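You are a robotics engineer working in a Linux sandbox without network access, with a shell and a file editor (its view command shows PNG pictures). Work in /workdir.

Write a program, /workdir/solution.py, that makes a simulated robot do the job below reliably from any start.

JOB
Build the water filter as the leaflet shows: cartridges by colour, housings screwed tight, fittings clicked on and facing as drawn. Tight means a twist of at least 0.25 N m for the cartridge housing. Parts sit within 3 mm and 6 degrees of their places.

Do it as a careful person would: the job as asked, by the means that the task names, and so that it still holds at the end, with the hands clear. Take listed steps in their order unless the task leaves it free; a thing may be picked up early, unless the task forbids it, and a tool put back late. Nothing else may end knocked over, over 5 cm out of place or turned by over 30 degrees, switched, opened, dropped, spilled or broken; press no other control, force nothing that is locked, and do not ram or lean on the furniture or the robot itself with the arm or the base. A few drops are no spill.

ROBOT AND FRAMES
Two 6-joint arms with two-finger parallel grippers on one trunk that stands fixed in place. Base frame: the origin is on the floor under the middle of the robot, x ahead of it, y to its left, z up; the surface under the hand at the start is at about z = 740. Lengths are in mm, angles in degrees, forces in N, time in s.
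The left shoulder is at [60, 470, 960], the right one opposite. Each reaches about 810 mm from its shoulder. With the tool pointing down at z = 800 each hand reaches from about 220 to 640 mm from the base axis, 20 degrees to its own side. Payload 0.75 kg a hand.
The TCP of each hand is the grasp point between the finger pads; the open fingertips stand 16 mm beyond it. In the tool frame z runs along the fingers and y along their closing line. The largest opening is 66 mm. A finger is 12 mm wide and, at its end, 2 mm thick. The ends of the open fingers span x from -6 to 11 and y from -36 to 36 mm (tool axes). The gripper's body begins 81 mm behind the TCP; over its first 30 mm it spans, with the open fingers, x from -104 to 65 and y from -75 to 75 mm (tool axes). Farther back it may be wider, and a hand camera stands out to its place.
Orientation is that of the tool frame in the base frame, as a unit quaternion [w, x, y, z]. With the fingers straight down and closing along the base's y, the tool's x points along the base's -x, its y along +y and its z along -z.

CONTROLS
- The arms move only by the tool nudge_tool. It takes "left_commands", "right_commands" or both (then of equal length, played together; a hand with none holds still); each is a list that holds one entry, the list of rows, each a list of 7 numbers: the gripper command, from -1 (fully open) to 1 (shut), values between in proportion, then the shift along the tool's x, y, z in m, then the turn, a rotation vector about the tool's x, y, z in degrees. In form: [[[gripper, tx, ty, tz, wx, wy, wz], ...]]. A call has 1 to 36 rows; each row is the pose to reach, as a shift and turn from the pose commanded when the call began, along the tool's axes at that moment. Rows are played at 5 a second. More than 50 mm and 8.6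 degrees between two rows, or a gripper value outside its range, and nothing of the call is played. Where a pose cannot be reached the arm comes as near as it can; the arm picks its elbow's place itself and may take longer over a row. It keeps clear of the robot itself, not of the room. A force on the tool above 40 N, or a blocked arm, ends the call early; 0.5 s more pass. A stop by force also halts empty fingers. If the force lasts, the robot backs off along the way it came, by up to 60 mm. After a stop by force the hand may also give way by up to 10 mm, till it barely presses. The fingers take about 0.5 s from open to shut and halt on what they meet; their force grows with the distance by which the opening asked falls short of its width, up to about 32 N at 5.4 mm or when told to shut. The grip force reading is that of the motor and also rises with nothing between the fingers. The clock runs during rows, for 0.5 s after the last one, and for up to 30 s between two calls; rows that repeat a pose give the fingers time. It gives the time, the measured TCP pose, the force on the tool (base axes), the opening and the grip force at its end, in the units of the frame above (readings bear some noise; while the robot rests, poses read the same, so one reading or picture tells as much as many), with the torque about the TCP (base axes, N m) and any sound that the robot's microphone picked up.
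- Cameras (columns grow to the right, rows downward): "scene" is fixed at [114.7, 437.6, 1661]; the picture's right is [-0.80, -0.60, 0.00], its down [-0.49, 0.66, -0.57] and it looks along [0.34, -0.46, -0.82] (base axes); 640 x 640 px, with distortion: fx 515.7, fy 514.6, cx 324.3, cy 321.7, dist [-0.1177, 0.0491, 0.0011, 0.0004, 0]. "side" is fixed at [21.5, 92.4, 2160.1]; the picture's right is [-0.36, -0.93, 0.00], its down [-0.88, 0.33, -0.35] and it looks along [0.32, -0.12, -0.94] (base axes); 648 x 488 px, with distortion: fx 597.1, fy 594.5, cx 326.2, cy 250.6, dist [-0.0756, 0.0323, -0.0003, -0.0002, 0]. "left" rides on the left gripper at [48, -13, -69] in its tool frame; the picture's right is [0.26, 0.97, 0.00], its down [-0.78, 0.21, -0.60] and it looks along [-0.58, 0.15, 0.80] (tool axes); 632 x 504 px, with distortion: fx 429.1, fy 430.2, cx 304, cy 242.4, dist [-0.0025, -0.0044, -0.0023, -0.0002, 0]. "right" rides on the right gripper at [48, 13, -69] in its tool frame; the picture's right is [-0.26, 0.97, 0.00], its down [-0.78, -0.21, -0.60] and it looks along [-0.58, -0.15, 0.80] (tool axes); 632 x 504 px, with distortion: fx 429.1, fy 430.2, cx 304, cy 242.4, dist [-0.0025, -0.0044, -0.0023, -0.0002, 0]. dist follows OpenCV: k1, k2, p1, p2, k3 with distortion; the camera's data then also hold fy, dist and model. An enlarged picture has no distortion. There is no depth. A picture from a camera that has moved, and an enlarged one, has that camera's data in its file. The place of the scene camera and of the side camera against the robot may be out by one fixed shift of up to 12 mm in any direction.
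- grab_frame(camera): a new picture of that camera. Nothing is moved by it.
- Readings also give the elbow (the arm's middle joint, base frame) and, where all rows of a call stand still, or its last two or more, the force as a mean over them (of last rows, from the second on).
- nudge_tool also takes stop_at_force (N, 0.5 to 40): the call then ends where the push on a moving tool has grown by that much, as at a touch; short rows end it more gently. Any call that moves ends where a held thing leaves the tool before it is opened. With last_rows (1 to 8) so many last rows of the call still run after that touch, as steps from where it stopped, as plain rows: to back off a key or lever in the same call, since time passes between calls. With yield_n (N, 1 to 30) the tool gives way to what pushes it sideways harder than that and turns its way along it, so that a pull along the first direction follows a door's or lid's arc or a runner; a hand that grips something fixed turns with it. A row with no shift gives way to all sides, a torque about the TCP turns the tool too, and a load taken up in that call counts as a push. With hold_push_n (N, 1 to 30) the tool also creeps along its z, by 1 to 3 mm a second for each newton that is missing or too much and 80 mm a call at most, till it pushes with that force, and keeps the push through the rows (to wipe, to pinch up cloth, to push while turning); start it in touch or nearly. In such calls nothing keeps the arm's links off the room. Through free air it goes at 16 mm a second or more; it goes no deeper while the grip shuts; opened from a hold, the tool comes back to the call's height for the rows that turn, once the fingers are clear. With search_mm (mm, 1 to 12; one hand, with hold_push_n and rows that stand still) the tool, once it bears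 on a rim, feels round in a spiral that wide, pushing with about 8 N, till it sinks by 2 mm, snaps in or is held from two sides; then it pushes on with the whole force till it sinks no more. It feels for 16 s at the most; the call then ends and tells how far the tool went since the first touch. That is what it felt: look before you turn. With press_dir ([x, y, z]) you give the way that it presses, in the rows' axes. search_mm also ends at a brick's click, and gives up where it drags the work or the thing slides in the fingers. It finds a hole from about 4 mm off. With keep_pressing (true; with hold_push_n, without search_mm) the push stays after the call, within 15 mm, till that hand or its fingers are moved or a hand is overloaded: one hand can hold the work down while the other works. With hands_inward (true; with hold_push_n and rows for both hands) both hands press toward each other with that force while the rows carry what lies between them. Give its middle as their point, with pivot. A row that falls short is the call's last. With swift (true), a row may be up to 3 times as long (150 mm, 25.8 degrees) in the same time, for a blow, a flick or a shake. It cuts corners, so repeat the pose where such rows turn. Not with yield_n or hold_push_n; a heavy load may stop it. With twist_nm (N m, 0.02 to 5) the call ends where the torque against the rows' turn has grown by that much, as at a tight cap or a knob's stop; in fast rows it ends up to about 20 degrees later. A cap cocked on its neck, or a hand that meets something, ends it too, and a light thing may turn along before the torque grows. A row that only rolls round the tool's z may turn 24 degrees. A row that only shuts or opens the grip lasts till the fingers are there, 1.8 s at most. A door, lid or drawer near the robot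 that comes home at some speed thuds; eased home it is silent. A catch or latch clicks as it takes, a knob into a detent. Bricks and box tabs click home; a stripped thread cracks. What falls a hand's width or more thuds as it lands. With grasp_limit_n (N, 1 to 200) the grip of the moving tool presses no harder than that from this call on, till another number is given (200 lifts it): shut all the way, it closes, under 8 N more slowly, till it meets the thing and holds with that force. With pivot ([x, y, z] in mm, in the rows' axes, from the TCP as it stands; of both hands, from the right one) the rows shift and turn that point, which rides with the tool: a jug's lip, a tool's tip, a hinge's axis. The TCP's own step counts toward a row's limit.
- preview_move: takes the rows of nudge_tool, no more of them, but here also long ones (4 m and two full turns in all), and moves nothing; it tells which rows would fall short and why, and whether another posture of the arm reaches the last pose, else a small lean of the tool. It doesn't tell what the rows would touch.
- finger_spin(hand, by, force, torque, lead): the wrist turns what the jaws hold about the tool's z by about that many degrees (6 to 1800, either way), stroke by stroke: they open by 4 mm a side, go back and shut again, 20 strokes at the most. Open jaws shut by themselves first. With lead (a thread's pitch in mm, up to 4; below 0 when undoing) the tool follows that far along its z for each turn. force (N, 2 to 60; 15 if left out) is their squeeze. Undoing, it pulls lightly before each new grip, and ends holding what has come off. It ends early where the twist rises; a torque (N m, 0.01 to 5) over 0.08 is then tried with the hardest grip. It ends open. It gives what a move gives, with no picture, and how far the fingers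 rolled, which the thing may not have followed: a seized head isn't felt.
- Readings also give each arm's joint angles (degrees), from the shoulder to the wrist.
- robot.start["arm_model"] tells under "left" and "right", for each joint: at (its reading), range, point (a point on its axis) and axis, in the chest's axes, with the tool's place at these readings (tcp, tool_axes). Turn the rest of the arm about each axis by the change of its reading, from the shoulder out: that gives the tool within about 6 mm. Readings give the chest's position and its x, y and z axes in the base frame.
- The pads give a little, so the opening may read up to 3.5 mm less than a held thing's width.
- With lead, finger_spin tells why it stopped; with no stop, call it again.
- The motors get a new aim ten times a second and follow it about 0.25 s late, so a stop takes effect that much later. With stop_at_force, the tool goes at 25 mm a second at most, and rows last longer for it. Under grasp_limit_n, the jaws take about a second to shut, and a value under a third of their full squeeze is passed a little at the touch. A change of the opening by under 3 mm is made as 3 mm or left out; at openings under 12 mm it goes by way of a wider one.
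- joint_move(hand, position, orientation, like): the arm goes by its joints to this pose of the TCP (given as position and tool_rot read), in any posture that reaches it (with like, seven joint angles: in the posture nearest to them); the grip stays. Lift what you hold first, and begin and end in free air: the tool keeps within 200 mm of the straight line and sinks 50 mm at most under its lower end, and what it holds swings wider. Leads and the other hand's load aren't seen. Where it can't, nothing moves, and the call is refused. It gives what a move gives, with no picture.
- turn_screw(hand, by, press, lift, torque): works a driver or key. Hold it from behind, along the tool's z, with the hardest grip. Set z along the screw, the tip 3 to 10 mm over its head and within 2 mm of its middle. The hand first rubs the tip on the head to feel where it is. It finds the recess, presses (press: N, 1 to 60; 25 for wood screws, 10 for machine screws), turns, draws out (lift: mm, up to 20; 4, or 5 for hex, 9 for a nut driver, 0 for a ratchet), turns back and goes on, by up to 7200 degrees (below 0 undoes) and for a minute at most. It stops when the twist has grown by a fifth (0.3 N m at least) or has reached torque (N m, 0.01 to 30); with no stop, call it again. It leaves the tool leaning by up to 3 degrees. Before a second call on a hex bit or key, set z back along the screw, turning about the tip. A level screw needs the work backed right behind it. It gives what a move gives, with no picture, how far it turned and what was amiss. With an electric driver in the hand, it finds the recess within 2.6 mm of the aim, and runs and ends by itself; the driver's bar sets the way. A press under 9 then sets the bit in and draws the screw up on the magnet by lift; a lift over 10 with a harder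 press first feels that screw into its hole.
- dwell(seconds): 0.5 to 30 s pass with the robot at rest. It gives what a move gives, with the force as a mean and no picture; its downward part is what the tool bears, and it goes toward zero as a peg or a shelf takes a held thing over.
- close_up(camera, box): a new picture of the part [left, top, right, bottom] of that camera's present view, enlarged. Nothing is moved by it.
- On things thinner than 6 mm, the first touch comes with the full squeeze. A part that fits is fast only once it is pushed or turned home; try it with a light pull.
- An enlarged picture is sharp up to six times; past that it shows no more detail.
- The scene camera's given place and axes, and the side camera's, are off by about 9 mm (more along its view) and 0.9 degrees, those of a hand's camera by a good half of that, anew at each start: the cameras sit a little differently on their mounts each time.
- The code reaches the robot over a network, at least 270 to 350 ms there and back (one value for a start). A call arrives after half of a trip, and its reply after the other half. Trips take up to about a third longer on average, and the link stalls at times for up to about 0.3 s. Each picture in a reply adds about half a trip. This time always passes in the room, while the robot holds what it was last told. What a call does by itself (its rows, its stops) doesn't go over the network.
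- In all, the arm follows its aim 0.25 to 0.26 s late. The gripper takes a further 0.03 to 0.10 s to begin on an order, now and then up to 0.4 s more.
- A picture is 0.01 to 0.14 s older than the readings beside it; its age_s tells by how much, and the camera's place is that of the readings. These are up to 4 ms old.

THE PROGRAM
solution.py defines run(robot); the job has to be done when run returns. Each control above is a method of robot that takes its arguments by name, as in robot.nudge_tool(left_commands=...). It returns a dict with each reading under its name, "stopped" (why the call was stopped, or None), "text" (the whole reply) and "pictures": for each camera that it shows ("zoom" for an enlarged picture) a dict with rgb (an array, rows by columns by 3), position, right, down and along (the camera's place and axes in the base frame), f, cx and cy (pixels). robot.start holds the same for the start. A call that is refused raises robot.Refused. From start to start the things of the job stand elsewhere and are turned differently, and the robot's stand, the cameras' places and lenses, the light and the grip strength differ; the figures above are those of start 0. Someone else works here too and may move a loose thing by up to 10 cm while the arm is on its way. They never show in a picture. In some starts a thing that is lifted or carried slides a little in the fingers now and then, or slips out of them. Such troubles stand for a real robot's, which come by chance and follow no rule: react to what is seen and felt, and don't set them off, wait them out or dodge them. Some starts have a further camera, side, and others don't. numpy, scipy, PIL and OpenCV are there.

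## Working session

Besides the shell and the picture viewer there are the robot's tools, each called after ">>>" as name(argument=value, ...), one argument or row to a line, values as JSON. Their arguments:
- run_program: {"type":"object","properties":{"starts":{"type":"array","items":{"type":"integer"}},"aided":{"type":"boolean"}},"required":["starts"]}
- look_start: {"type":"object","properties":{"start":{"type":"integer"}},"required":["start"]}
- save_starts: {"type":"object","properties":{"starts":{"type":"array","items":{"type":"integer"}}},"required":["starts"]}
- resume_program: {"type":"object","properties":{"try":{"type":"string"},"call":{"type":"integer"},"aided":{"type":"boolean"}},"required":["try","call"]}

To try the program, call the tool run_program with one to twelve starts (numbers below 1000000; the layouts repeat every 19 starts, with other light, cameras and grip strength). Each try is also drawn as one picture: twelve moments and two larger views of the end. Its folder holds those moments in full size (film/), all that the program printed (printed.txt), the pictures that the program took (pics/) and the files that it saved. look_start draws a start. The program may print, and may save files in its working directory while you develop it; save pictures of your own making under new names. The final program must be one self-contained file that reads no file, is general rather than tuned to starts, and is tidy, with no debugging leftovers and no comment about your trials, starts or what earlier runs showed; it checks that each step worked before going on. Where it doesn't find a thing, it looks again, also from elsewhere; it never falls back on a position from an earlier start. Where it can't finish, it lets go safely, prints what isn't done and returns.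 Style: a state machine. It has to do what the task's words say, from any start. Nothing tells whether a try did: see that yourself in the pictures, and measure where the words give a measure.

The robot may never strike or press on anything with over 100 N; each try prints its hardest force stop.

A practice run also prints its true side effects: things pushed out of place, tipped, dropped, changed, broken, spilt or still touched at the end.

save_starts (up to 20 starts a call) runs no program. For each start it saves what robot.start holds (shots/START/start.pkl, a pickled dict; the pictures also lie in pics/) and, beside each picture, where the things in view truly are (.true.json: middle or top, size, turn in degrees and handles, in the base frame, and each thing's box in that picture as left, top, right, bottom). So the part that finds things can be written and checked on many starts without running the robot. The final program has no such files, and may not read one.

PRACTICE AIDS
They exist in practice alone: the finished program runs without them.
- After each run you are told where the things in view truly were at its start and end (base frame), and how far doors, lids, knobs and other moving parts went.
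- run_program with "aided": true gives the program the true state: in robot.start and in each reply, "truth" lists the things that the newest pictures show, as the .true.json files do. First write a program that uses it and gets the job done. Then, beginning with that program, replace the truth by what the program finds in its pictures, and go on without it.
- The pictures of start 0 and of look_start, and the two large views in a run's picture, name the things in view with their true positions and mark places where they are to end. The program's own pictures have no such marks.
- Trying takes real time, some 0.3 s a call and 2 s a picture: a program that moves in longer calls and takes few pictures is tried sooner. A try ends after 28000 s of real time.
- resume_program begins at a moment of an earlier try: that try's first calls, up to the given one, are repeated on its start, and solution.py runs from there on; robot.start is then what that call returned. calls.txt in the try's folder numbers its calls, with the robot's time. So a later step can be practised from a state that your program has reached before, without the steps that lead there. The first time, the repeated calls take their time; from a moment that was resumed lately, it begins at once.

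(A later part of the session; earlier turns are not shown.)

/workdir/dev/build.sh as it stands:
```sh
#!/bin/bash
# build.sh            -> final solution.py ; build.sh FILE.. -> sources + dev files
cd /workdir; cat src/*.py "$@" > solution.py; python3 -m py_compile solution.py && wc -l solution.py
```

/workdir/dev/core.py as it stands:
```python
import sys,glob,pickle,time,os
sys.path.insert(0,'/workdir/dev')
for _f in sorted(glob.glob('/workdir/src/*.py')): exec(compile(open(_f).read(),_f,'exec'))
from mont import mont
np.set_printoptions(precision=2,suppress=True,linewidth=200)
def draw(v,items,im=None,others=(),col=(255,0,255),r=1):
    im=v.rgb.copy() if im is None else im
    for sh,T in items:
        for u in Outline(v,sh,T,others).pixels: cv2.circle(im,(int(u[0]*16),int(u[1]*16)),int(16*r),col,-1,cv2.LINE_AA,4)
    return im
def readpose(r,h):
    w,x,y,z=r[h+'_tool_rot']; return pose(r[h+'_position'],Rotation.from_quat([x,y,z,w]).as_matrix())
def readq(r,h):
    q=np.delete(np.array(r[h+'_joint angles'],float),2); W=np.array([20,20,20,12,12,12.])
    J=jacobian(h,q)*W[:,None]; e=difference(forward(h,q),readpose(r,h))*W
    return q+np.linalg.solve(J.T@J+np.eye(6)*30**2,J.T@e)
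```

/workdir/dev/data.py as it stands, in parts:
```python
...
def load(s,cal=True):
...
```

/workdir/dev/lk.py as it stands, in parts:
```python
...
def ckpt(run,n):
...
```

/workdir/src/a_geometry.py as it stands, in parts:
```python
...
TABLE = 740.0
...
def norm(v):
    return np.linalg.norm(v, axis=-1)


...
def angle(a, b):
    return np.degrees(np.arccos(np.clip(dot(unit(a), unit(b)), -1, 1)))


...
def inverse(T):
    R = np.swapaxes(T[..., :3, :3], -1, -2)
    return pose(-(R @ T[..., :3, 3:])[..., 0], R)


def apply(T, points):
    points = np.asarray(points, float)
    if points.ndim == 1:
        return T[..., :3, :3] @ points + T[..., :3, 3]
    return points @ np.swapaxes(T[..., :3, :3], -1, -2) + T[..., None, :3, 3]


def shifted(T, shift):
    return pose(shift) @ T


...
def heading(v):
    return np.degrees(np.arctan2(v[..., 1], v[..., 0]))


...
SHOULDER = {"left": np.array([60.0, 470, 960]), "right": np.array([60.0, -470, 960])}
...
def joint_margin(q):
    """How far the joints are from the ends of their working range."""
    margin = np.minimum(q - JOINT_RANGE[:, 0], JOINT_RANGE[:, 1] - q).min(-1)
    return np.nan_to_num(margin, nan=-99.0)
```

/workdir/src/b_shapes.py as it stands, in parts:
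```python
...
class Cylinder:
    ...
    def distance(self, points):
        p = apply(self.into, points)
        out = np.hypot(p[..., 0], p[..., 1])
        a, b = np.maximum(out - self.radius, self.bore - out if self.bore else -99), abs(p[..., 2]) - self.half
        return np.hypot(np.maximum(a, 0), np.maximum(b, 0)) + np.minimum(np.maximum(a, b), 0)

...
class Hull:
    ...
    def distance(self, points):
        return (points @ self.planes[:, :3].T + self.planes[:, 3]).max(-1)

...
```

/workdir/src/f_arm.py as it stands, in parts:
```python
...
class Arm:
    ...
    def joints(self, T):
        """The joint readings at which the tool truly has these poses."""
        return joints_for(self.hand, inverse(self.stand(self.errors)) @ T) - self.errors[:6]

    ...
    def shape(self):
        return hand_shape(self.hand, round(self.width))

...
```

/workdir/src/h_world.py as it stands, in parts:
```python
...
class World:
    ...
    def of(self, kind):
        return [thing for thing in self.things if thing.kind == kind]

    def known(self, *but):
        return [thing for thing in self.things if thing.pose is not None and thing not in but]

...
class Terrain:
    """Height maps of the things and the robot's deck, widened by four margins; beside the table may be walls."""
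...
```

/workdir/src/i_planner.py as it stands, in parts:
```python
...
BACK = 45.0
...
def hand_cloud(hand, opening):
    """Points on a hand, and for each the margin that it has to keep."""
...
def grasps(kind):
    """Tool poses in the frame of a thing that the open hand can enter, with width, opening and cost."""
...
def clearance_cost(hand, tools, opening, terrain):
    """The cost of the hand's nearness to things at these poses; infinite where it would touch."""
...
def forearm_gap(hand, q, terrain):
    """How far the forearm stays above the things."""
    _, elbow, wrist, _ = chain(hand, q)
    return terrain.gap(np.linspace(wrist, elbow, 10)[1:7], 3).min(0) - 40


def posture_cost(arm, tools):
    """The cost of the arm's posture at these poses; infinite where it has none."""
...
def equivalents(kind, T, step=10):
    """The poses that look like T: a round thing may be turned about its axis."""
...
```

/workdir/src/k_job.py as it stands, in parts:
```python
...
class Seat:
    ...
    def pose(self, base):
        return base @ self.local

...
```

```bash
cd /workdir/dev && cat > t20.py <<'EOF'
from lk import *
run='044_start21'
for c in (72,939):
    arms,W,seats=ckpt(run,c); cap=W.of('cap')[0]; arm=arms['right']; print(cap.pose.round(2))
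    ter=Terrain(W,cap); holds,widths,openings,own=grasps('cap')
    tools=(equivalents('cap',cap.pose)[:,None]@holds).reshape(-1,4,4)
    print('slants',sorted(set(angle(holds[:,:3,2],-Z).round())))
    pc=posture_cost(arm,tools); i=np.flatnonzero(pc<np.inf); T=tools[i]; print(len(i))
    a=joint_margin(arm.joints(T@pose(-Z*BACK))); b=joint_margin(arm.joints(shifted(T,Z*25))); g=forearm_gap('right',arm.joints(T),ter)
    c0=clearance_cost('right',T,41,ter); c1=clearance_cost('right',T@pose(-Z*BACK),41,ter)
    for k in np.argsort(pc[i])[:14]: print(angle(T[k,:3,2],-Z).round(),heading(T[k,:3,2]).round(),T[k,2,0].round(1),pc[i][k].round(1),a[k].round(),b[k].round(),g[k].round(),c0[k],c1[k],arm.joints(T[k]).round())
    print((g>0).sum(),(c0<np.inf).sum(),((g>0)&(c0<np.inf)).sum())
EOF
python3 t20.py; ls ../runs/044_start21/ | head -8; ls ../runs/044_start21/film | head -20
```

```text
[[  1.    -0.    -0.   661.15]
 [ -0.     1.    -0.   -62.16]
 [  0.     0.     1.   739.85]
 [  0.     0.     0.     1.  ]]
slants [np.float64(0.0), np.float64(5.0), np.float64(10.0), np.float64(15.0), np.float64(20.0), np.float64(25.0), np.float64(30.0), np.float64(35.0), np.float64(40.0), np.float64(45.0), np.float64(50.0), np.float64(55.0), np.float64(60.0), np.float64(65.0), np.float64(70.0), np.float64(75.0), np.float64(80.0), np.float64(85.0), np.float64(90.0), np.float64(95.0), np.float64(100.0), np.float64(105.0), np.float64(110.0), np.float64(115.0), np.float64(120.0), np.float64(125.0), np.float64(130.0), np.float64(135.0), np.float64(140.0), np.float64(145.0), np.float64(150.0), np.float64(155.0), np.float64(160.0), np.float64(165.0), np.float64(170.0), np.float64(175.0), np.float64(180.0)]
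46
45.0 30.0 0.7 3.4 7.0 2.0 81.0 inf 1.2 [  34.   68.   45.   -8.   22. -168.]
45.0 30.0 0.7 3.4 7.0 2.0 81.0 inf 1.2 [  34.   68.   45.   -8.   22. -168.]
50.0 20.0 0.8 3.5 12.0 5.0 69.0 inf inf [  37.   68.   48.  -42.   21. -128.]
50.0 20.0 0.8 3.5 12.0 5.0 69.0 inf inf [  37.   68.   48.  -42.   21. -128.]
55.0 50.0 0.8 3.7 12.0 5.0 53.0 inf inf [ 29.  67.  52.  69.  19. 101.]
55.0 50.0 0.8 3.7 12.0 5.0 53.0 inf inf [ 29.  67.  52.  69.  19. 101.]
55.0 20.0 0.8 3.8 10.0 6.0 79.0 inf inf [  38.   67.   53.  -66.   17. -103.]
55.0 20.0 0.8 3.8 10.0 6.0 79.0 inf inf [  38.   67.   53.  -66.   17. -103.]
60.0 50.0 0.9 3.8 12.0 5.0 39.0 inf inf [28. 68. 55. 95. 19. 75.]
60.0 50.0 0.9 3.8 12.0 5.0 39.0 inf inf [28. 68. 55. 95. 19. 75.]
50.0 40.0 0.8 3.9 3.0 6.0 82.0 inf inf [ 32.  66.  51.  27.  14. 150.]
50.0 40.0 0.8 3.9 3.0 6.0 82.0 inf inf [ 32.  66.  51.  27.  14. 150.]
60.0 20.0 0.9 3.9 12.0 6.0 65.0 inf inf [ 38.  67.  56. -96.  17. -73.]
60.0 20.0 0.9 3.9 12.0 6.0 65.0 inf inf [ 38.  67.  56. -96.  17. -73.]
46 0 0
[[  1.    -0.    -0.   661.15]
 [ -0.     1.    -0.   -62.16]
 [  0.     0.     1.   739.85]
 [  0.     0.     0.     1.  ]]
slants [np.float64(0.0), np.float64(5.0), np.float64(10.0), np.float64(15.0), np.float64(20.0), np.float64(25.0), np.float64(30.0), np.float64(35.0), np.float64(40.0), np.float64(45.0), np.float64(50.0), np.float64(55.0), np.float64(60.0), np.float64(65.0), np.float64(70.0), np.float64(75.0), np.float64(80.0), np.float64(85.0), np.float64(90.0), np.float64(95.0), np.float64(100.0), np.float64(105.0), np.float64(110.0), np.float64(115.0), np.float64(120.0), np.float64(125.0), np.float64(130.0), np.float64(135.0), np.float64(140.0), np.float64(145.0), np.float64(150.0), np.float64(155.0), np.float64(160.0), np.float64(165.0), np.float64(170.0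), np.float64(175.0), np.float64(180.0)]
46
45.0 30.0 0.7 3.4 7.0 2.0 81.0 inf inf [  34.   68.   45.   -8.   22. -168.]
45.0 30.0 0.7 3.4 7.0 2.0 81.0 inf inf [  34.   68.   45.   -8.   22. -168.]
50.0 20.0 0.8 3.5 12.0 5.0 69.0 inf inf [  37.   68.   48.  -42.   21. -128.]
50.0 20.0 0.8 3.5 12.0 5.0 69.0 inf inf [  37.   68.   48.  -42.   21. -128.]
55.0 50.0 0.8 3.7 12.0 5.0 109.0 inf inf [ 29.  67.  52.  69.  19. 101.]
55.0 50.0 0.8 3.7 12.0 5.0 109.0 inf inf [ 29.  67.  52.  69.  19. 101.]
55.0 20.0 0.8 3.8 10.0 6.0 70.0 inf inf [  38.   67.   53.  -66.   17. -103.]
55.0 20.0 0.8 3.8 10.0 6.0 70.0 inf inf [  38.   67.   53.  -66.   17. -103.]
60.0 50.0 0.9 3.8 12.0 5.0 95.0 inf inf [28. 68. 55. 95. 19. 75.]
60.0 50.0 0.9 3.8 12.0 5.0 95.0 inf inf [28. 68. 55. 95. 19. 75.]
50.0 40.0 0.8 3.9 3.0 6.0 92.0 inf inf [ 32.  66.  51.  27.  14. 150.]
50.0 40.0 0.8 3.9 3.0 6.0 92.0 inf inf [ 32.  66.  51.  27.  14. 150.]
60.0 20.0 0.9 3.9 12.0 6.0 56.0 inf inf [ 38.  67.  56. -96.  17. -73.]
60.0 20.0 0.9 3.9 12.0 6.0 56.0 inf inf [ 38.  67.  56. -96.  17. -73.]
46 0 0
audit.jpg
c0072.pkl
c0091.pkl
c0119.pkl
c0146.pkl
c0167.pkl
c0190.pkl
c0212.pkl
00_0s.png
01_55s.png
02_146s.png
03_270s.png
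04_530s.png
05_828s.png
06_1143s.png
07_1410s.png
08_1936s.png
09_2388s.png
10_3109s.png
11_3359s.png
```

```bash
cd /workdir/dev && cat >> t20.py <<'EOF'
import pickle
st=pickle.load(open('/workdir/shots/2/start.pkl','rb'))
print([ (j['range']) for j in st['arm_model']['right']['joints']] if 'joints' in st['arm_model']['right'] else st['arm_model']['right'])
arms,W,seats=ckpt(run,72); cap=W.of('cap')[0]; arm=arms['right']; print(arm.errors.round(1))
pts=hand_cloud('right',41)[0]
for k in np.argsort(pc[i])[::2]:
    Q=apply(T[k],pts); d={th.kind:th.shape.distance(apply(inverse(th.pose),Q)).min().round() for th in W.known(cap)}
    print(angle(T[k,:3,2],-Z).round(),heading(T[k,:3,2]).round(),T[k,2,:2].round(1),arm.joints(T[k]).round(),{k:v for k,v in d.items() if v<10},(Q[:,2].min()-TABLE).round())
EOF
python3 t20.py | tail -28
```

```text
60.0 20.0 0.9 3.9 12.0 6.0 56.0 inf inf [ 38.  67.  56. -96.  17. -73.]
60.0 20.0 0.9 3.9 12.0 6.0 56.0 inf inf [ 38.  67.  56. -96.  17. -73.]
46 0 0
{'at': [51.85, 16.58, 0.0, 78.46, -0.01, 85.78, 51.71], 'range': [[-175.0, 175.0], [-104.0, 70.0], [0.0, 0.0], [2.0, 178.0], [-175.0, 175.0], [-105.0, 126.0], [-175.0, 175.0]], 'point': [[60.0, -470.0, -48.1], [60.0, -470.0, 0.0], [60.0, -470.0, 0.0], [148.1, -357.8, 270.5], [271.2, -201.1, 253.0], [332.7, -122.8, 244.2], [331.8, -124.0, 139.5]], 'axis': [[0.0, 0.0, 1.0], [-0.7864, 0.6177, 0.0], [0.0, 0.0, 0.0], [-0.7864, 0.6177, 0.0], [0.6153, 0.7834, -0.0877], [-0.7864, 0.6177, -0.0001], [-0.0086, -0.0112, -0.9999]], 'slides': [False, False, False, False, False, False, False], 'tcp': [331.1, -125.0, 44.5], 'tool_axes': [[-1.0, -0.0018, 0.0079], [-0.0018, 0.9999, -0.0112], [-0.0078, -0.0112, -0.9999]]}
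[ 0.6  0.2 -0.1 -1.2 -0.4  0.5  0.7  5.1 -3.1 -0.3  0.2 -0.  -0.   1.5  0.2 -0.  -0.   0. ]
45.0 30.0 [ 0.7 -0. ] [  34.   68.   45.   -8.   22. -168.] {'base': np.float64(-12.0)} 6.0
50.0 20.0 [ 0.8 -0. ] [  37.   68.   48.  -42.   21. -128.] {'base': np.float64(-13.0)} -1.0
55.0 50.0 [0.8 0. ] [ 29.  67.  52.  69.  19. 101.] {'base': np.float64(-13.0)} -14.0
55.0 20.0 [ 0.8 -0. ] [  38.   67.   53.  -66.   17. -103.] {'base': np.float64(-13.0)} -14.0
60.0 50.0 [0.9 0. ] [28. 68. 55. 95. 19. 75.] {'base': np.float64(-15.0)} -27.0
50.0 40.0 [ 0.8 -0. ] [ 32.  66.  51.  27.  14. 150.] {'base': np.float64(-12.0)} -1.0
60.0 20.0 [ 0.9 -0. ] [ 38.  67.  56. -96.  17. -73.] {'base': np.float64(-15.0)} -27.0
50.0 30.0 [ 0.8 -0. ] [  35.   66.   52.  -17.   13. -159.] {'base': np.float64(-13.0)} -1.0
65.0 40.0 [ 0.9 -0. ] [ 31.  67.  61. 151.  15.  26.] {'base': np.float64(-13.0)} -39.0
50.0 40.0 [-0.8  0. ] [ 32.  67.  49.  24.  15. -28.] {'base': np.float64(-7.0)} 5.0
65.0 30.0 [ 0.9 -0. ] [  35.   66.   61. -158.   14.  -19.] {'base': np.float64(-15.0)} -39.0
50.0 30.0 [-0.8  0. ] [ 35.  67.  50. -15.  15.  19.] {'base': np.float64(-7.0)} 5.0
55.0 50.0 [-0.8 -0. ] [ 29.  68.  51.  65.  19. -75.] {'base': np.float64(-13.0)} 6.0
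55.0 20.0 [-0.8  0. ] [ 38.  67.  52. -62.  17.  73.] {'base': np.float64(-13.0)} 6.0
60.0 50.0 [-0.9 -0. ] [  28.   67.   54.   92.   19. -102.] {'base': np.float64(-9.0)} 3.0
60.0 20.0 [-0.9  0. ] [ 38.  67.  55. -92.  16. 103.] {'base': np.float64(-9.0)} 3.0
65.0 20.0 [-0.9  0. ] [  38.   68.   58. -116.   20.  127.] {'base': np.float64(-15.0)} -6.0
60.0 40.0 [ 0.9 -0. ] [ 31.  66.  59. 126.   9.  51.] {'base': np.float64(-15.0)} -27.0
65.0 40.0 [-0.9  0. ] [  31.   66.   60.  149.   14. -153.] {'base': np.float64(-15.0)} -6.0
65.0 30.0 [-0.9  0. ] [  35.   66.   61. -156.   13.  160.] {'base': np.float64(-15.0)} -6.0
55.0 40.0 [ 0.8 -0. ] [ 32.  66.  56.  62.   8. 115.] {'base': np.float64(-13.0)} -14.0
55.0 40.0 [-0.8  0. ] [ 32.  66.  54.  54.   8. -58.] {'base': np.float64(-13.0)} 6.0
60.0 40.0 [-0.9  0. ] [  31.   66.   58.  119.    8. -123.] {'base': np.float64(-9.0)} 3.0
```

View /workdir/runs/044_start21/film/01_55s.png

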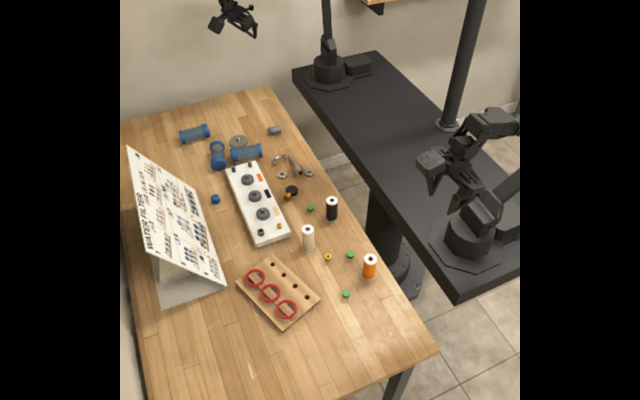

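```bash
cd /workdir/dev && cat > t21.py <<'EOF'
from lk import *
import json
for s in range(19):
    f=glob.glob(f'/workdir/shots/{s}/pics/*scene*.true.json')[0]; d=json.load(open(f))
    if s==0: print(str(d)[:400])
    d=d if isinstance(d,list) else d.get('things',d)
    seen={}
    for f in glob.glob(f'/workdir/shots/{s}/pics/*.true.json'):
        d=json.load(open(f)); d=d if isinstance(d,list) else d.get('things',d)
        for t in d: seen[t['name']]=np.array(t.get('middle',t.get('top')))
    r={k:min(norm(p[:2]-S[:2]) for S in SHOULDER.values()) for k,p in seen.items() if 'leaflet' not in k}
    print(s,len(seen),[(k[:12],int(r[k]),seen[k][:2].round().astype(int).tolist()) for k in sorted(r,key=r.get)[::-1][:3]])
mx=[]
for f in glob.glob('/workdir/runs/0[34]*/fr.pkl'):
    for r in pickle.load(open(f,'rb')): mx.append((r[6][1],r[4][-1][1]))
mx=np.array(mx); print(mx[np.argsort(-mx[:,0])[:8]].round(1).tolist())
EOF
python3 t21.py
```

```text
{'time_s': 0.0, 'things': [{'name': 'water filter base', 'centre': [476.0, -105.0, 770.0], 'size': [360.0, 116.0, 61.0], 'yaw': -91.0, 'tilt': 0, 'foot_top_z': [740.0, 801.0], 'box': [276, 250, 408, 371]}, {'name': 'housing seal', 'centre': [561.0, 290.0, 766.0], 'size': [56.0, 56.0, 5.0], 'yaw': -90.0, 'tilt': 0, 'foot_top_z': [764.0, 769.0], 'box': [165, 411, 196, 440]}, {'name': 'sediment cartrTraceback (most recent call last):
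  File "/workdir/dev/t21.py", line 11, in <module>
    r={k:min(norm(p[:2]-S[:2]) for S in SHOULDER.values()) for k,p in seen.items() if 'leaflet' not in k}
         ~~~^^^^^^^^^^^^^^^^^^^^^^^^^^^^^^^^^^^^^^^^^^^^^^
  File "/workdir/dev/t21.py", line 11, in <genexpr>
    r={k:min(norm(p[:2]-S[:2]) for S in SHOULDER.values()) for k,p in seen.items() if 'leaflet' not in k}
                  ~^^^^
IndexError: too many indices for array: array is 0-dimensional, but 1 were indexed
```

```bash
cd /workdir/dev && sed -i "s/seen\[t\['name'\]\]=np.array(t.get('middle',t.get('top')))/seen[t['name']+str(int(t['centre'][0]))]=np.array(t['centre'])/; s/    if s==0: print.*//" t21.py && python3 t21.py
```

```text
0 14 [('cartridge pl', 700, [602, 26]), ('chrome colla', 698, [752, -374]), ('inlet strain', 653, [632, 155])]
1 16 [('cartridge pl', 684, [616, 71]), ('cartridge ho', 595, [655, -497]), ('cartridge ho', 551, [603, -371])]
2 16 [('water filter', 671, [540, 0]), ('housing seal', 601, [635, 292]), ('cartridge ho', 594, [653, -423])]
3 16 [('cartridge ho', 691, [671, -147]), ('water filter', 637, [540, 50]), ('cartridge ho', 635, [675, -308])]
4 14 [('inlet strain', 731, [637, 21]), ('cartridge pl', 651, [601, 107]), ('cartridge ho', 612, [668, -546])]
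5 16 [('housing seal', 650, [628, 152]), ('cartridge ho', 633, [691, -410]), ('water filter', 607, [583, -161])]
6 16 [('cartridge pl', 627, [647, 249]), ('chrome colla', 594, [593, -207]), ('cartridge ho', 570, [629, -432])]
7 16 [('cartridge ho', 608, [668, -453]), ('housing seal', 601, [540, 108]), ('inlet strain', 560, [391, -18])]
8 16 [('cartridge pl', 676, [732, 392]), ('water filter', 637, [490, 0]), ('cartridge ho', 549, [564, -252])]
9 16 [('cartridge ho', 702, [749, -331]), ('cartridge pl', 677, [613, 79]), ('cartridge ho', 638, [641, -205])]
10 16 [('cartridge pl', 676, [633, 111]), ('cartridge ho', 596, [655, -506]), ('housing seal', 573, [534, 148])]
11 16 [('cartridge pl', 673, [606, 75]), ('inlet strain', 639, [622, 164]), ('chrome colla', 638, [697, -426])]
12 16 [('cartridge pl', 698, [672, -133]), ('cartridge ho', 680, [735, -556]), ('inlet strain', 677, [626, -98])]
13 16 [('inlet strain', 697, [659, 113]), ('cartridge pl', 656, [700, 322]), ('water filter', 604, [509, 66])]
14 16 [('cartridge pl', 650, [646, 187]), ('cartridge ho', 638, [613, -151]), ('cartridge pl', 636, [696, 451])]
15 16 [('cartridge pl', 728, [704, 129]), ('chrome colla', 662, [685, -251]), ('housing seal', 625, [590, 138])]
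16 16 [('cartridge pl', 716, [613, 15]), ('chrome colla', 634, [628, -187]), ('housing seal', 574, [533, 144])]
17 16 [('cartridge pl', 727, [675, 82]), ('cartridge pl', 691, [629, 77]), ('water filter', 637, [540, -50])]
18 14 [('water filter', 628, [481, 4]), ('cartridge ho', 606, [624, -247]), ('cartridge pl', 583, [612, 282])]
[[69.2, 68.9], [68.9, 68.9], [67.9, 67.0], [67.8, 66.5], [67.8, 67.3], [67.8, 66.5], [67.8, 67.2], [67.7, 67.3]]
```

```bash
cd /workdir && echo '{"seats":0,"audit":0}' > dev/cfg.json && dev/build.sh dev/h.py
```

```text
2671 solution.py
```

>>> run_program(
  starts=[23,25,26,28,29,30,31,32,35,36],
)

```text
start 23: the program ran to its end; ended at 202 s after 72 calls; force stops 0; side effects: none; picture: runs/045_start23/film.png
truly, at the start (base frame, mm): water filter base middle [490.0, -200.0, 770.0], turned -90.0 degrees; housing seal middle [521.0, 242.0, 766.0], turned -90.0 degrees; sediment cartridge middle [298.0, 69.0, 782.0], turned 114.0 degrees; cartridge plug middle [601.0, 107.0, 750.0], turned -84.0 degrees; housing seal middle [521.0, 174.0, 766.0], turned -90.0 degrees; carbon cartridge middle [315.0, -26.0, 782.0], turned -178.0 degrees; cartridge plug middle [371.0, 220.0, 750.0], turned 22.0 degrees; housing seal middle [521.0, 106.0, 766.0], turned -90.0 degrees; resin cartridge middle [369.0, 92.0, 782.0], turned -80.0 degrees; cartridge plug middle [347.0, 145.0, 750.0], turned 102.0 degrees; inlet strainer middle [637.0, 21.0, 751.0], turned 43.0 degrees; chrome collar middle [433.0, -644.0, 744.0], turned -147.0 degrees; chrome collar middle [587.0, -279.0, 744.0], turned 170.0 degrees; cartridge housing middle [648.0, -446.0, 768.0], turned 76.0 degrees; cartridge housing middle [668.0,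 -546.0, 768.0], turned -152.0 degrees; cartridge housing middle [463.0, -435.0, 796.0], turned -71.0 degrees
truly, at the end (base frame, mm): water filter base middle [490.0, -200.0, 770.0], turned -90.0 degrees; housing seal middle [521.0, 242.0, 766.0], turned -90.0 degrees; sediment cartridge middle [298.0, 69.0, 782.0], turned 114.0 degrees; cartridge plug middle [601.0, 107.0, 750.0], turned -84.0 degrees; housing seal middle [521.0, 174.0, 766.0], turned -90.0 degrees; carbon cartridge middle [315.0, -26.0, 782.0], turned -178.0 degrees; cartridge plug middle [371.0, 220.0, 750.0], turned 22.0 degrees; housing seal middle [521.0, 106.0, 766.0], turned -90.0 degrees; resin cartridge middle [369.0, 92.0, 782.0], turned -80.0 degrees; cartridge plug middle [347.0, 145.0, 750.0], turned 102.0 degrees; inlet strainer middle [637.0, 21.0, 751.0], turned 43.0 degrees; chrome collar middle [433.0, -644.0, 744.0], turned -147.0 degrees; chrome collar middle [587.0, -279.0, 744.0], turned 170.0 degrees; cartridge housing middle [648.0, -446.0, 768.0], turned 76.0 degrees; cartridge housing middle [668.0, -546.0, 768.0], turned -152.0 degrees; cartridge housing middle [463.0, -435.0, 796.0], turned -71.0 degrees
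Not done: step 2: seal, step 2: seal, step 2: seal, step 3: sediment, step 3: carbon, step 3: resin, step 4: plug, step 4: plug, step 4: plug, step 5: housing, step 5: housing, step 5: housing, step 6: strainer, step 7: elbow, step 7: gauge, step 8: collar, step 8: collar, step 9: faucet, step 9: cap.
seated 0 of 19 calls 72

start 25: the program ran to its end; ended at 203 s after 72 calls; force stops 0; side effects: none; picture: runs/045_start25/film.png
truly, at the start (base frame, mm): water filter base middle [484.0, -99.0, 770.0], turned -90.0 degrees; housing seal middle [550.0, 308.0, 766.0], turned -95.0 degrees; sediment cartridge middle [353.0, 206.0, 782.0], turned 94.0 degrees; cartridge plug middle [337.0, 133.0, 750.0], turned 45.0 degrees; housing seal middle [544.0, 240.0, 766.0], turned -95.0 degrees; carbon cartridge middle [363.0, 71.0, 782.0], turned -160.0 degrees; cartridge plug middle [647.0, 249.0, 750.0], turned -17.0 degrees; housing seal middle [538.0, 172.0, 766.0], turned -95.0 degrees; resin cartridge middle [356.0, 278.0, 782.0], turned 144.0 degrees; cartridge plug middle [290.0, 101.0, 750.0], turned -64.0 degrees; inlet strainer middle [289.0, 6.0, 751.0], turned -154.0 degrees; chrome collar middle [593.0, -207.0, 744.0], turned 110.0 degrees; chrome collar middle [264.0, -154.0, 744.0], turned -46.0 degrees; cartridge housing middle [595.0, -316.0, 796.0], turned -67.0 degrees; cartridge housing middle [629.0, -432.0, 768.0], turned 162.0 degrees; cartridge housing middle [473.0, -345.0, 796.0], turned -92.0 degrees
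truly, at the end (base frame, mm): water filter base middle [484.0, -99.0, 770.0], turned -90.0 degrees; housing seal middle [550.0, 308.0, 766.0], turned -95.0 degrees; sediment cartridge middle [353.0, 206.0, 782.0], turned 94.0 degrees; cartridge plug middle [337.0, 133.0, 750.0], turned 45.0 degrees; housing seal middle [544.0, 240.0, 766.0], turned -95.0 degrees; carbon cartridge middle [363.0, 71.0, 782.0], turned -160.0 degrees; cartridge plug middle [647.0, 249.0, 750.0], turned -17.0 degrees; housing seal middle [538.0, 172.0, 766.0], turned -95.0 degrees; resin cartridge middle [356.0, 278.0, 782.0], turned 144.0 degrees; cartridge plug middle [290.0, 101.0, 750.0], turned -64.0 degrees; inlet strainer middle [289.0, 6.0, 751.0], turned -154.0 degrees; chrome collar middle [593.0, -207.0, 744.0], turned 110.0 degrees; chrome collar middle [264.0, -154.0, 744.0], turned -46.0 degrees; cartridge housing middle [595.0, -316.0, 796.0], turned -67.0 degrees; cartridge housing middle [629.0, -432.0, 768.0], turned 162.0 degrees; cartridge housing middle [473.0, -345.0, 796.0], turned -92.0 degrees
Not done: step 2: seal, step 2: seal, step 2: seal, step 3: sediment, step 3: carbon, step 3: resin, step 4: plug, step 4: plug, step 4: plug, step 5: housing, step 5: housing, step 5: housing, step 6: strainer, step 7: elbow, step 7: gauge, step 8: collar, step 8: collar, step 9: faucet, step 9: cap.
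seated 0 of 19 calls 72

start 26: the program ran to its end; ended at 212 s after 72 calls; force stops 0; side effects: none; picture: runs/045_start26/film.png
truly, at the start (base frame, mm): water filter base middle [490.0, -200.0, 770.0], turned -90.0 degrees; housing seal middle [525.0, 243.0, 766.0], turned -84.0 degrees; sediment cartridge middle [271.0, 18.0, 782.0], turned -65.0 degrees; cartridge plug middle [302.0, 131.0, 750.0], turned -137.0 degrees; housing seal middle [532.0, 175.0, 766.0], turned -84.0 degrees; carbon cartridge middle [343.0, -26.0, 782.0], turned 10.0 degrees; cartridge plug middle [308.0, 78.0, 750.0], turned -137.0 degrees; housing seal middle [540.0, 108.0, 766.0], turned -84.0 degrees; resin cartridge middle [390.0, 51.0, 782.0], turned 155.0 degrees; cartridge plug middle [349.0, 192.0, 750.0], turned -136.0 degrees; inlet strainer middle [391.0, -18.0, 751.0], turned 99.0 degrees; chrome collar middle [378.0, -265.0, 744.0], turned -69.0 degrees; chrome collar middle [387.0, -189.0, 744.0], turned 39.0 degrees; cartridge housing middle [668.0, -453.0, 768.0], turned -110.0 degrees; cartridge housing middle [470.0, -647.0, 768.0], turned 123.0 degrees; cartridge housing middle [445.0, -448.0, 768.0], turned -176.0 degrees
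truly, at the end (base frame, mm): water filter base middle [490.0, -200.0, 770.0], turned -90.0 degrees; housing seal middle [525.0, 243.0, 766.0], turned -84.0 degrees; sediment cartridge middle [271.0, 18.0, 782.0], turned -65.0 degrees; cartridge plug middle [302.0, 131.0, 750.0], turned -137.0 degrees; housing seal middle [532.0, 175.0, 766.0], turned -84.0 degrees; carbon cartridge middle [343.0, -26.0, 782.0], turned 10.0 degrees; cartridge plug middle [308.0, 78.0, 750.0], turned -137.0 degrees; housing seal middle [540.0, 108.0, 766.0], turned -84.0 degrees; resin cartridge middle [390.0, 51.0, 782.0], turned 155.0 degrees; cartridge plug middle [349.0, 192.0, 750.0], turned -136.0 degrees; inlet strainer middle [391.0, -18.0, 751.0], turned 99.0 degrees; chrome collar middle [378.0, -265.0, 744.0], turned -69.0 degrees; chrome collar middle [387.0, -189.0, 744.0], turned 39.0 degrees; cartridge housing middle [668.0, -453.0, 768.0], turned -110.0 degrees; cartridge housing middle [470.0, -647.0, 768.0], turned 123.0 degrees; cartridge housing middle [445.0, -448.0, 768.0], turned -176.0 degrees
Not done: step 2: seal, step 2: seal, step 2: seal, step 3: sediment, step 3: carbon, step 3: resin, step 4: plug, step 4: plug, step 4: plug, step 5: housing, step 5: housing, step 5: housing, step 6: strainer, step 7: elbow, step 7: gauge, step 8: collar, step 8: collar, step 9: faucet, step 9: cap.
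seated 0 of 19 calls 72

start 28: the program ran to its end; ended at 212 s after 72 calls; force stops 0; side effects: none; picture: runs/045_start28/film.png
truly, at the start (base frame, mm): water filter base middle [517.0, -49.0, 770.0], turned -91.0 degrees; housing seal middle [636.0, 367.0, 766.0], turned -104.0 degrees; sediment cartridge middle [333.0, 172.0, 782.0], turned -174.0 degrees; cartridge plug middle [387.0, 141.0, 750.0], turned -124.0 degrees; housing seal middle [619.0, 301.0, 766.0], turned -104.0 degrees; carbon cartridge middle [320.0, -19.0, 782.0], turned -68.0 degrees; cartridge plug middle [613.0, 79.0, 750.0], turned 140.0 degrees; housing seal middle [603.0, 235.0, 766.0], turned -104.0 degrees; resin cartridge middle [449.0, 176.0, 782.0], turned 42.0 degrees; cartridge plug middle [309.0, 77.0, 750.0], turned -149.0 degrees; inlet strainer middle [347.0, 249.0, 751.0], turned -30.0 degrees; chrome collar middle [380.0, -505.0, 744.0], turned 165.0 degrees; chrome collar middle [515.0, -287.0, 744.0], turned -109.0 degrees; cartridge housing middle [641.0, -205.0, 796.0], turned -94.0 degrees; cartridge housing middle [749.0, -331.0, 768.0], turned -50.0 degrees; cartridge housing middle [398.0, -189.0, 796.0], turned -75.0 degrees
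truly, at the end (base frame, mm): water filter base middle [517.0, -49.0, 770.0], turned -91.0 degrees; housing seal middle [636.0, 367.0, 766.0], turned -104.0 degrees; sediment cartridge middle [333.0, 172.0, 782.0], turned -174.0 degrees; cartridge plug middle [387.0, 141.0, 750.0], turned -124.0 degrees; housing seal middle [619.0, 301.0, 766.0], turned -104.0 degrees; carbon cartridge middle [320.0, -19.0, 782.0], turned -68.0 degrees; cartridge plug middle [613.0, 79.0, 750.0], turned 140.0 degrees; housing seal middle [603.0, 235.0, 766.0], turned -104.0 degrees; resin cartridge middle [449.0, 176.0, 782.0], turned 42.0 degrees; cartridge plug middle [309.0, 77.0, 750.0], turned -149.0 degrees; inlet strainer middle [347.0, 249.0, 751.0], turned -30.0 degrees; chrome collar middle [380.0, -505.0, 744.0], turned 165.0 degrees; chrome collar middle [515.0, -287.0, 744.0], turned -109.0 degrees; cartridge housing middle [641.0, -205.0, 796.0], turned -94.0 degrees; cartridge housing middle [749.0, -331.0, 768.0], turned -50.0 degrees; cartridge housing middle [398.0, -189.0, 796.0], turned -75.0 degrees
Not done: step 2: seal, step 2: seal, step 2: seal, step 3: sediment, step 3: carbon, step 3: resin, step 4: plug, step 4: plug, step 4: plug, step 5: housing, step 5: housing, step 5: housing, step 6: strainer, step 7: elbow, step 7: gauge, step 8: collar, step 8: collar, step 9: faucet, step 9: cap.
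seated 0 of 19 calls 72

start 29: the program ran to its end; ended at 201 s after 72 calls; force stops 0; side effects: none; picture: runs/045_start29/film.png
truly, at the start (base frame, mm): water filter base middle [490.0, -100.0, 770.0], turned -90.0 degrees; housing seal middle [537.0, 284.0, 766.0], turned -91.0 degrees; sediment cartridge middle [275.0, 135.0, 782.0], turned 70.0 degrees; cartridge plug middle [403.0, 90.0, 750.0], turned -173.0 degrees; housing seal middle [535.0, 216.0, 766.0], turned -91.0 degrees; carbon cartridge middle [289.0, -100.0, 782.0], turned -153.0 degrees; cartridge plug middle [370.0, 145.0, 750.0], turned 96.0 degrees; housing seal middle [534.0, 148.0, 766.0], turned -91.0 degrees; resin cartridge middle [371.0, 223.0, 782.0], turned 123.0 degrees; cartridge plug middle [633.0, 111.0, 750.0], turned 58.0 degrees; inlet strainer middle [282.0, 226.0, 751.0], turned 84.0 degrees; chrome collar middle [571.0, -491.0, 744.0], turned 82.0 degrees; chrome collar middle [363.0, -81.0, 744.0], turned -179.0 degrees; cartridge housing middle [590.0, -364.0, 768.0], turned -113.0 degrees; cartridge housing middle [655.0, -506.0, 768.0], turned -67.0 degrees; cartridge housing middle [362.0, -256.0, 796.0], turned -113.0 degrees
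truly, at the end (base frame, mm): water filter base middle [490.0, -100.0, 770.0], turned -90.0 degrees; housing seal middle [537.0, 284.0, 766.0], turned -91.0 degrees; sediment cartridge middle [275.0, 135.0, 782.0], turned 70.0 degrees; cartridge plug middle [403.0, 90.0, 750.0], turned -173.0 degrees; housing seal middle [535.0, 216.0, 766.0], turned -91.0 degrees; carbon cartridge middle [289.0, -100.0, 782.0], turned -153.0 degrees; cartridge plug middle [370.0, 145.0, 750.0], turned 96.0 degrees; housing seal middle [534.0, 148.0, 766.0], turned -91.0 degrees; resin cartridge middle [371.0, 223.0, 782.0], turned 123.0 degrees; cartridge plug middle [633.0, 111.0, 750.0], turned 58.0 degrees; inlet strainer middle [282.0, 226.0, 751.0], turned 84.0 degrees; chrome collar middle [571.0, -491.0, 744.0], turned 82.0 degrees; chrome collar middle [363.0, -81.0, 744.0], turned -179.0 degrees; cartridge housing middle [590.0, -364.0, 768.0], turned -113.0 degrees; cartridge housing middle [655.0, -506.0, 768.0], turned -67.0 degrees; cartridge housing middle [362.0, -256.0, 796.0], turned -113.0 degrees
Not done: step 2: seal, step 2: seal, step 2: seal, step 3: sediment, step 3: carbon, step 3: resin, step 4: plug, step 4: plug, step 4: plug, step 5: housing, step 5: housing, step 5: housing, step 6: strainer, step 7: elbow, step 7: gauge, step 8: collar, step 8: collar, step 9: faucet, step 9: cap.
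seated 0 of 19 calls 72

start 30: the program ran to its end; ended at 201 s after 71 calls; force stops 0; side effects: none; picture: runs/045_start30/film.png
truly, at the start (base frame, mm): water filter base middle [490.0, 0.0, 770.0], turned -90.0 degrees; housing seal middle [576.0, 376.0, 766.0], turned -94.0 degrees; sediment cartridge middle [389.0, 243.0, 782.0], turned -84.0 degrees; cartridge plug middle [376.0, 332.0, 750.0], turned 167.0 degrees; housing seal middle [571.0, 308.0, 766.0], turned -94.0 degrees; carbon cartridge middle [311.0, 99.0, 782.0], turned -122.0 degrees; cartridge plug middle [273.0, 332.0, 750.0], turned -148.0 degrees; housing seal middle [565.0, 241.0, 766.0], turned -94.0 degrees; resin cartridge middle [396.0, 404.0, 782.0], turned -54.0 degrees; cartridge plug middle [606.0, 74.0, 750.0], turned -138.0 degrees; inlet strainer middle [622.0, 164.0, 751.0], turned 171.0 degrees; chrome collar middle [488.0, -404.0, 744.0], turned -82.0 degrees; chrome collar middle [697.0, -427.0, 744.0], turned 115.0 degrees; cartridge housing middle [619.0, -208.0, 768.0], turned 65.0 degrees; cartridge housing middle [676.0, -318.0, 768.0], turned 6.0 degrees; cartridge housing middle [387.0, -243.0, 796.0], turned -84.0 degrees
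truly, at the end (base frame, mm): water filter base middle [490.0, 0.0, 770.0], turned -90.0 degrees; housing seal middle [576.0, 376.0, 766.0], turned -94.0 degrees; sediment cartridge middle [389.0, 243.0, 782.0], turned -84.0 degrees; cartridge plug middle [376.0, 332.0, 750.0], turned 167.0 degrees; housing seal middle [571.0, 308.0, 766.0], turned -94.0 degrees; carbon cartridge middle [311.0, 99.0, 782.0], turned -122.0 degrees; cartridge plug middle [273.0, 332.0, 750.0], turned -148.0 degrees; housing seal middle [565.0, 241.0, 766.0], turned -94.0 degrees; resin cartridge middle [396.0, 404.0, 782.0], turned -54.0 degrees; cartridge plug middle [606.0, 74.0, 750.0], turned -138.0 degrees; inlet strainer middle [622.0, 164.0, 751.0], turned 171.0 degrees; chrome collar middle [488.0, -404.0, 744.0], turned -82.0 degrees; chrome collar middle [697.0, -427.0, 744.0], turned 115.0 degrees; cartridge housing middle [619.0, -208.0, 768.0], turned 65.0 degrees; cartridge housing middle [676.0, -318.0, 768.0], turned 6.0 degrees; cartridge housing middle [387.0, -243.0, 796.0], turned -84.0 degrees
Not done: step 2: seal, step 2: seal, step 2: seal, step 3: carbon, step 3: sediment, step 3: resin, step 4: plug, step 4: plug, step 4: plug, step 5: housing, step 5: housing, step 5: housing, step 6: strainer, step 7: elbow, step 7: gauge, step 8: collar, step 8: collar, step 9: faucet, step 9: cap.
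seated 0 of 19 calls 71

start 31: the program ran to its end; ended at 210 s after 72 calls; force stops 0; side effects: none; picture: runs/045_start31/film.png
truly, at the start (base frame, mm): water filter base middle [525.0, -140.0, 770.0], turned -92.0 degrees; housing seal middle [593.0, 281.0, 766.0], turned -68.0 degrees; sediment cartridge middle [385.0, -7.0, 782.0], turned 132.0 degrees; cartridge plug middle [378.0, 273.0, 750.0], turned -104.0 degrees; housing seal middle [619.0, 218.0, 766.0], turned -68.0 degrees; carbon cartridge middle [419.0, -105.0, 782.0], turned 127.0 degrees; cartridge plug middle [672.0, -133.0, 750.0], turned -96.0 degrees; housing seal middle [644.0, 155.0, 766.0], turned -68.0 degrees; resin cartridge middle [363.0, 147.0, 782.0], turned 144.0 degrees; cartridge plug middle [363.0, 213.0, 750.0], turned -112.0 degrees; inlet strainer middle [626.0, -98.0, 751.0], turned 162.0 degrees; chrome collar middle [344.0, -425.0, 744.0], turned 10.0 degrees; chrome collar middle [644.0, -266.0, 744.0], turned -30.0 degrees; cartridge housing middle [697.0, -450.0, 768.0], turned -26.0 degrees; cartridge housing middle [735.0, -556.0, 768.0], turned -9.0 degrees; cartridge housing middle [483.0, -388.0, 796.0], turned -65.0 degrees
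truly, at the end (base frame, mm): water filter base middle [525.0, -140.0, 770.0], turned -92.0 degrees; housing seal middle [593.0, 281.0, 766.0], turned -68.0 degrees; sediment cartridge middle [385.0, -7.0, 782.0], turned 132.0 degrees; cartridge plug middle [378.0, 273.0, 750.0], turned -104.0 degrees; housing seal middle [619.0, 218.0, 766.0], turned -68.0 degrees; carbon cartridge middle [419.0, -105.0, 782.0], turned 127.0 degrees; cartridge plug middle [672.0, -133.0, 750.0], turned -96.0 degrees; housing seal middle [644.0, 155.0, 766.0], turned -68.0 degrees; resin cartridge middle [363.0, 147.0, 782.0], turned 144.0 degrees; cartridge plug middle [363.0, 213.0, 750.0], turned -112.0 degrees; inlet strainer middle [626.0, -98.0, 751.0], turned 162.0 degrees; chrome collar middle [344.0, -425.0, 744.0], turned 10.0 degrees; chrome collar middle [644.0, -266.0, 744.0], turned -30.0 degrees; cartridge housing middle [697.0, -450.0, 768.0], turned -26.0 degrees; cartridge housing middle [735.0, -556.0, 768.0], turned -9.0 degrees; cartridge housing middle [483.0, -388.0, 796.0], turned -65.0 degrees
Not done: step 2: seal, step 2: seal, step 2: seal, step 3: sediment, step 3: carbon, step 3: resin, step 4: plug, step 4: plug, step 4: plug, step 5: housing, step 5: housing, step 5: housing, step 6: strainer, step 7: elbow, step 7: gauge, step 8: collar, step 8: collar, step 9: faucet, step 9: cap.
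seated 0 of 19 calls 72

start 32: the program ran to its end; ended at 201 s after 72 calls; force stops 0; side effects: none; picture: runs/045_start32/film.png
truly, at the start (base frame, mm): water filter base middle [509.0, 66.0, 770.0], turned -81.0 degrees; housing seal middle [503.0, 486.0, 766.0], turned -86.0 degrees; sediment cartridge middle [335.0, 238.0, 782.0], turned 15.0 degrees; cartridge plug middle [307.0, 290.0, 750.0], turned 77.0 degrees; housing seal middle [508.0, 418.0, 766.0], turned -86.0 degrees; carbon cartridge middle [295.0, 139.0, 782.0], turned 33.0 degrees; cartridge plug middle [700.0, 322.0, 750.0], turned 70.0 degrees; housing seal middle [512.0, 350.0, 766.0], turned -86.0 degrees; resin cartridge middle [352.0, 443.0, 782.0], turned 73.0 degrees; cartridge plug middle [376.0, 144.0, 750.0], turned 152.0 degrees; inlet strainer middle [659.0, 113.0, 751.0], turned -63.0 degrees; chrome collar middle [535.0, -277.0, 744.0], turned -91.0 degrees; chrome collar middle [280.0, -102.0, 744.0], turned -129.0 degrees; cartridge housing middle [581.0, -179.0, 768.0], turned 3.0 degrees; cartridge housing middle [581.0, -389.0, 768.0], turned 81.0 degrees; cartridge housing middle [453.0, -228.0, 796.0], turned -95.0 degrees
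truly, at the end (base frame, mm): water filter base middle [509.0, 66.0, 770.0], turned -81.0 degrees; housing seal middle [503.0, 486.0, 766.0], turned -86.0 degrees; sediment cartridge middle [335.0, 238.0, 782.0], turned 15.0 degrees; cartridge plug middle [307.0, 290.0, 750.0], turned 77.0 degrees; housing seal middle [508.0, 418.0, 766.0], turned -86.0 degrees; carbon cartridge middle [295.0, 139.0, 782.0], turned 33.0 degrees; cartridge plug middle [700.0, 322.0, 750.0], turned 70.0 degrees; housing seal middle [512.0, 350.0, 766.0], turned -86.0 degrees; resin cartridge middle [352.0, 443.0, 782.0], turned 73.0 degrees; cartridge plug middle [376.0, 144.0, 750.0], turned 152.0 degrees; inlet strainer middle [659.0, 113.0, 751.0], turned -63.0 degrees; chrome collar middle [535.0, -277.0, 744.0], turned -91.0 degrees; chrome collar middle [280.0, -102.0, 744.0], turned -129.0 degrees; cartridge housing middle [581.0, -179.0, 768.0], turned 3.0 degrees; cartridge housing middle [581.0, -389.0, 768.0], turned 81.0 degrees; cartridge housing middle [453.0, -228.0, 796.0], turned -95.0 degrees
Not done: step 2: seal, step 2: seal, step 2: seal, step 3: resin, step 3: carbon, step 3: sediment, step 4: plug, step 4: plug, step 4: plug, step 5: housing, step 5: housing, step 5: housing, step 6: strainer, step 7: elbow, step 7: gauge, step 8: collar, step 8: collar, step 9: faucet, step 9: cap.
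seated 0 of 19 calls 72

start 35: the program ran to its end; ended at 203 s after 72 calls; force stops 0; side effects: none; picture: runs/045_start35/film.png
truly, at the start (base frame, mm): water filter base middle [490.0, -100.0, 770.0], turned -90.0 degrees; housing seal middle [536.0, 280.0, 766.0], turned -91.0 degrees; sediment cartridge middle [366.0, 156.0, 782.0], turned 92.0 degrees; cartridge plug middle [307.0, 238.0, 750.0], turned -126.0 degrees; housing seal middle [535.0, 212.0, 766.0], turned -91.0 degrees; carbon cartridge middle [376.0, -46.0, 782.0], turned -149.0 degrees; cartridge plug middle [408.0, 410.0, 750.0], turned 52.0 degrees; housing seal middle [533.0, 144.0, 766.0], turned -91.0 degrees; resin cartridge middle [396.0, 61.0, 782.0], turned -102.0 degrees; cartridge plug middle [613.0, 15.0, 750.0], turned -75.0 degrees; inlet strainer middle [439.0, 356.0, 751.0], turned 100.0 degrees; chrome collar middle [628.0, -187.0, 744.0], turned 171.0 degrees; chrome collar middle [352.0, -189.0, 744.0], turned -145.0 degrees; cartridge housing middle [566.0, -333.0, 768.0], turned -118.0 degrees; cartridge housing middle [588.0, -565.0, 768.0], turned -52.0 degrees; cartridge housing middle [362.0, -273.0, 796.0], turned -107.0 degrees
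truly, at the end (base frame, mm): water filter base middle [490.0, -100.0, 770.0], turned -90.0 degrees; housing seal middle [536.0, 280.0, 766.0], turned -91.0 degrees; sediment cartridge middle [366.0, 156.0, 782.0], turned 92.0 degrees; cartridge plug middle [307.0, 238.0, 750.0], turned -126.0 degrees; housing seal middle [535.0, 212.0, 766.0], turned -91.0 degrees; carbon cartridge middle [376.0, -46.0, 782.0], turned -149.0 degrees; cartridge plug middle [408.0, 410.0, 750.0], turned 52.0 degrees; housing seal middle [533.0, 144.0, 766.0], turned -91.0 degrees; resin cartridge middle [396.0, 61.0, 782.0], turned -102.0 degrees; cartridge plug middle [613.0, 15.0, 750.0], turned -75.0 degrees; inlet strainer middle [439.0, 356.0, 751.0], turned 100.0 degrees; chrome collar middle [628.0, -187.0, 744.0], turned 171.0 degrees; chrome collar middle [352.0, -189.0, 744.0], turned -145.0 degrees; cartridge housing middle [566.0, -333.0, 768.0], turned -118.0 degrees; cartridge housing middle [588.0, -565.0, 768.0], turned -52.0 degrees; cartridge housing middle [362.0, -273.0, 796.0], turned -107.0 degrees
Not done: step 2: seal, step 2: seal, step 2: seal, step 3: sediment, step 3: carbon, step 3: resin, step 4: plug, step 4: plug, step 4: plug, step 5: housing, step 5: housing, step 5: housing, step 6: strainer, step 7: elbow, step 7: gauge, step 8: collar, step 8: collar, step 9: faucet, step 9: cap.
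seated 0 of 19 calls 72

start 36: the program ran to its end; ended at 206 s after 72 calls; force stops 0; side effects: none; picture: runs/045_start36/film.png
truly, at the start (base frame, mm): water filter base middle [540.0, -50.0, 770.0], turned -90.0 degrees; housing seal middle [565.0, 378.0, 766.0], turned -70.0 degrees; sediment cartridge middle [421.0, 204.0, 782.0], turned 172.0 degrees; cartridge plug middle [675.0, 82.0, 750.0], turned -2.0 degrees; housing seal middle [588.0, 314.0, 766.0], turned -70.0 degrees; carbon cartridge middle [440.0, 145.0, 782.0], turned -177.0 degrees; cartridge plug middle [297.0, 148.0, 750.0], turned -57.0 degrees; housing seal middle [611.0, 250.0, 766.0], turned -70.0 degrees; resin cartridge middle [369.0, 334.0, 782.0], turned -133.0 degrees; cartridge plug middle [629.0, 77.0, 750.0], turned -73.0 degrees; inlet strainer middle [451.0, -132.0, 751.0], turned 61.0 degrees; chrome collar middle [441.0, -489.0, 744.0], turned 5.0 degrees; chrome collar middle [435.0, 46.0, 744.0], turned -104.0 degrees; cartridge housing middle [664.0, -285.0, 768.0], turned -108.0 degrees; cartridge housing middle [651.0, -439.0, 768.0], turned 129.0 degrees; cartridge housing middle [530.0, -315.0, 796.0], turned -88.0 degrees
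truly, at the end (base frame, mm): water filter base middle [540.0, -50.0, 770.0], turned -90.0 degrees; housing seal middle [565.0, 378.0, 766.0], turned -70.0 degrees; sediment cartridge middle [421.0, 204.0, 782.0], turned 172.0 degrees; cartridge plug middle [675.0, 82.0, 750.0], turned -2.0 degrees; housing seal middle [588.0, 314.0, 766.0], turned -70.0 degrees; carbon cartridge middle [440.0, 145.0, 782.0], turned -177.0 degrees; cartridge plug middle [297.0, 148.0, 750.0], turned -57.0 degrees; housing seal middle [611.0, 250.0, 766.0], turned -70.0 degrees; resin cartridge middle [369.0, 334.0, 782.0], turned -133.0 degrees; cartridge plug middle [629.0, 77.0, 750.0], turned -73.0 degrees; inlet strainer middle [451.0, -132.0, 751.0], turned 61.0 degrees; chrome collar middle [441.0, -489.0, 744.0], turned 5.0 degrees; chrome collar middle [435.0, 46.0, 744.0], turned -104.0 degrees; cartridge housing middle [664.0, -285.0, 768.0], turned -108.0 degrees; cartridge housing middle [651.0, -439.0, 768.0], turned 129.0 degrees; cartridge housing middle [530.0, -315.0, 796.0], turned -88.0 degrees
Not done: step 2: seal, step 2: seal, step 2: seal, step 3: sediment, step 3: carbon, step 3: resin, step 4: plug, step 4: plug, step 4: plug, step 5: housing, step 5: housing, step 5: housing, step 6: strainer, step 7: elbow, step 7: gauge, step 8: collar, step 8: collar, step 9: faucet, step 9: cap.
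seated 0 of 19 calls 72
```

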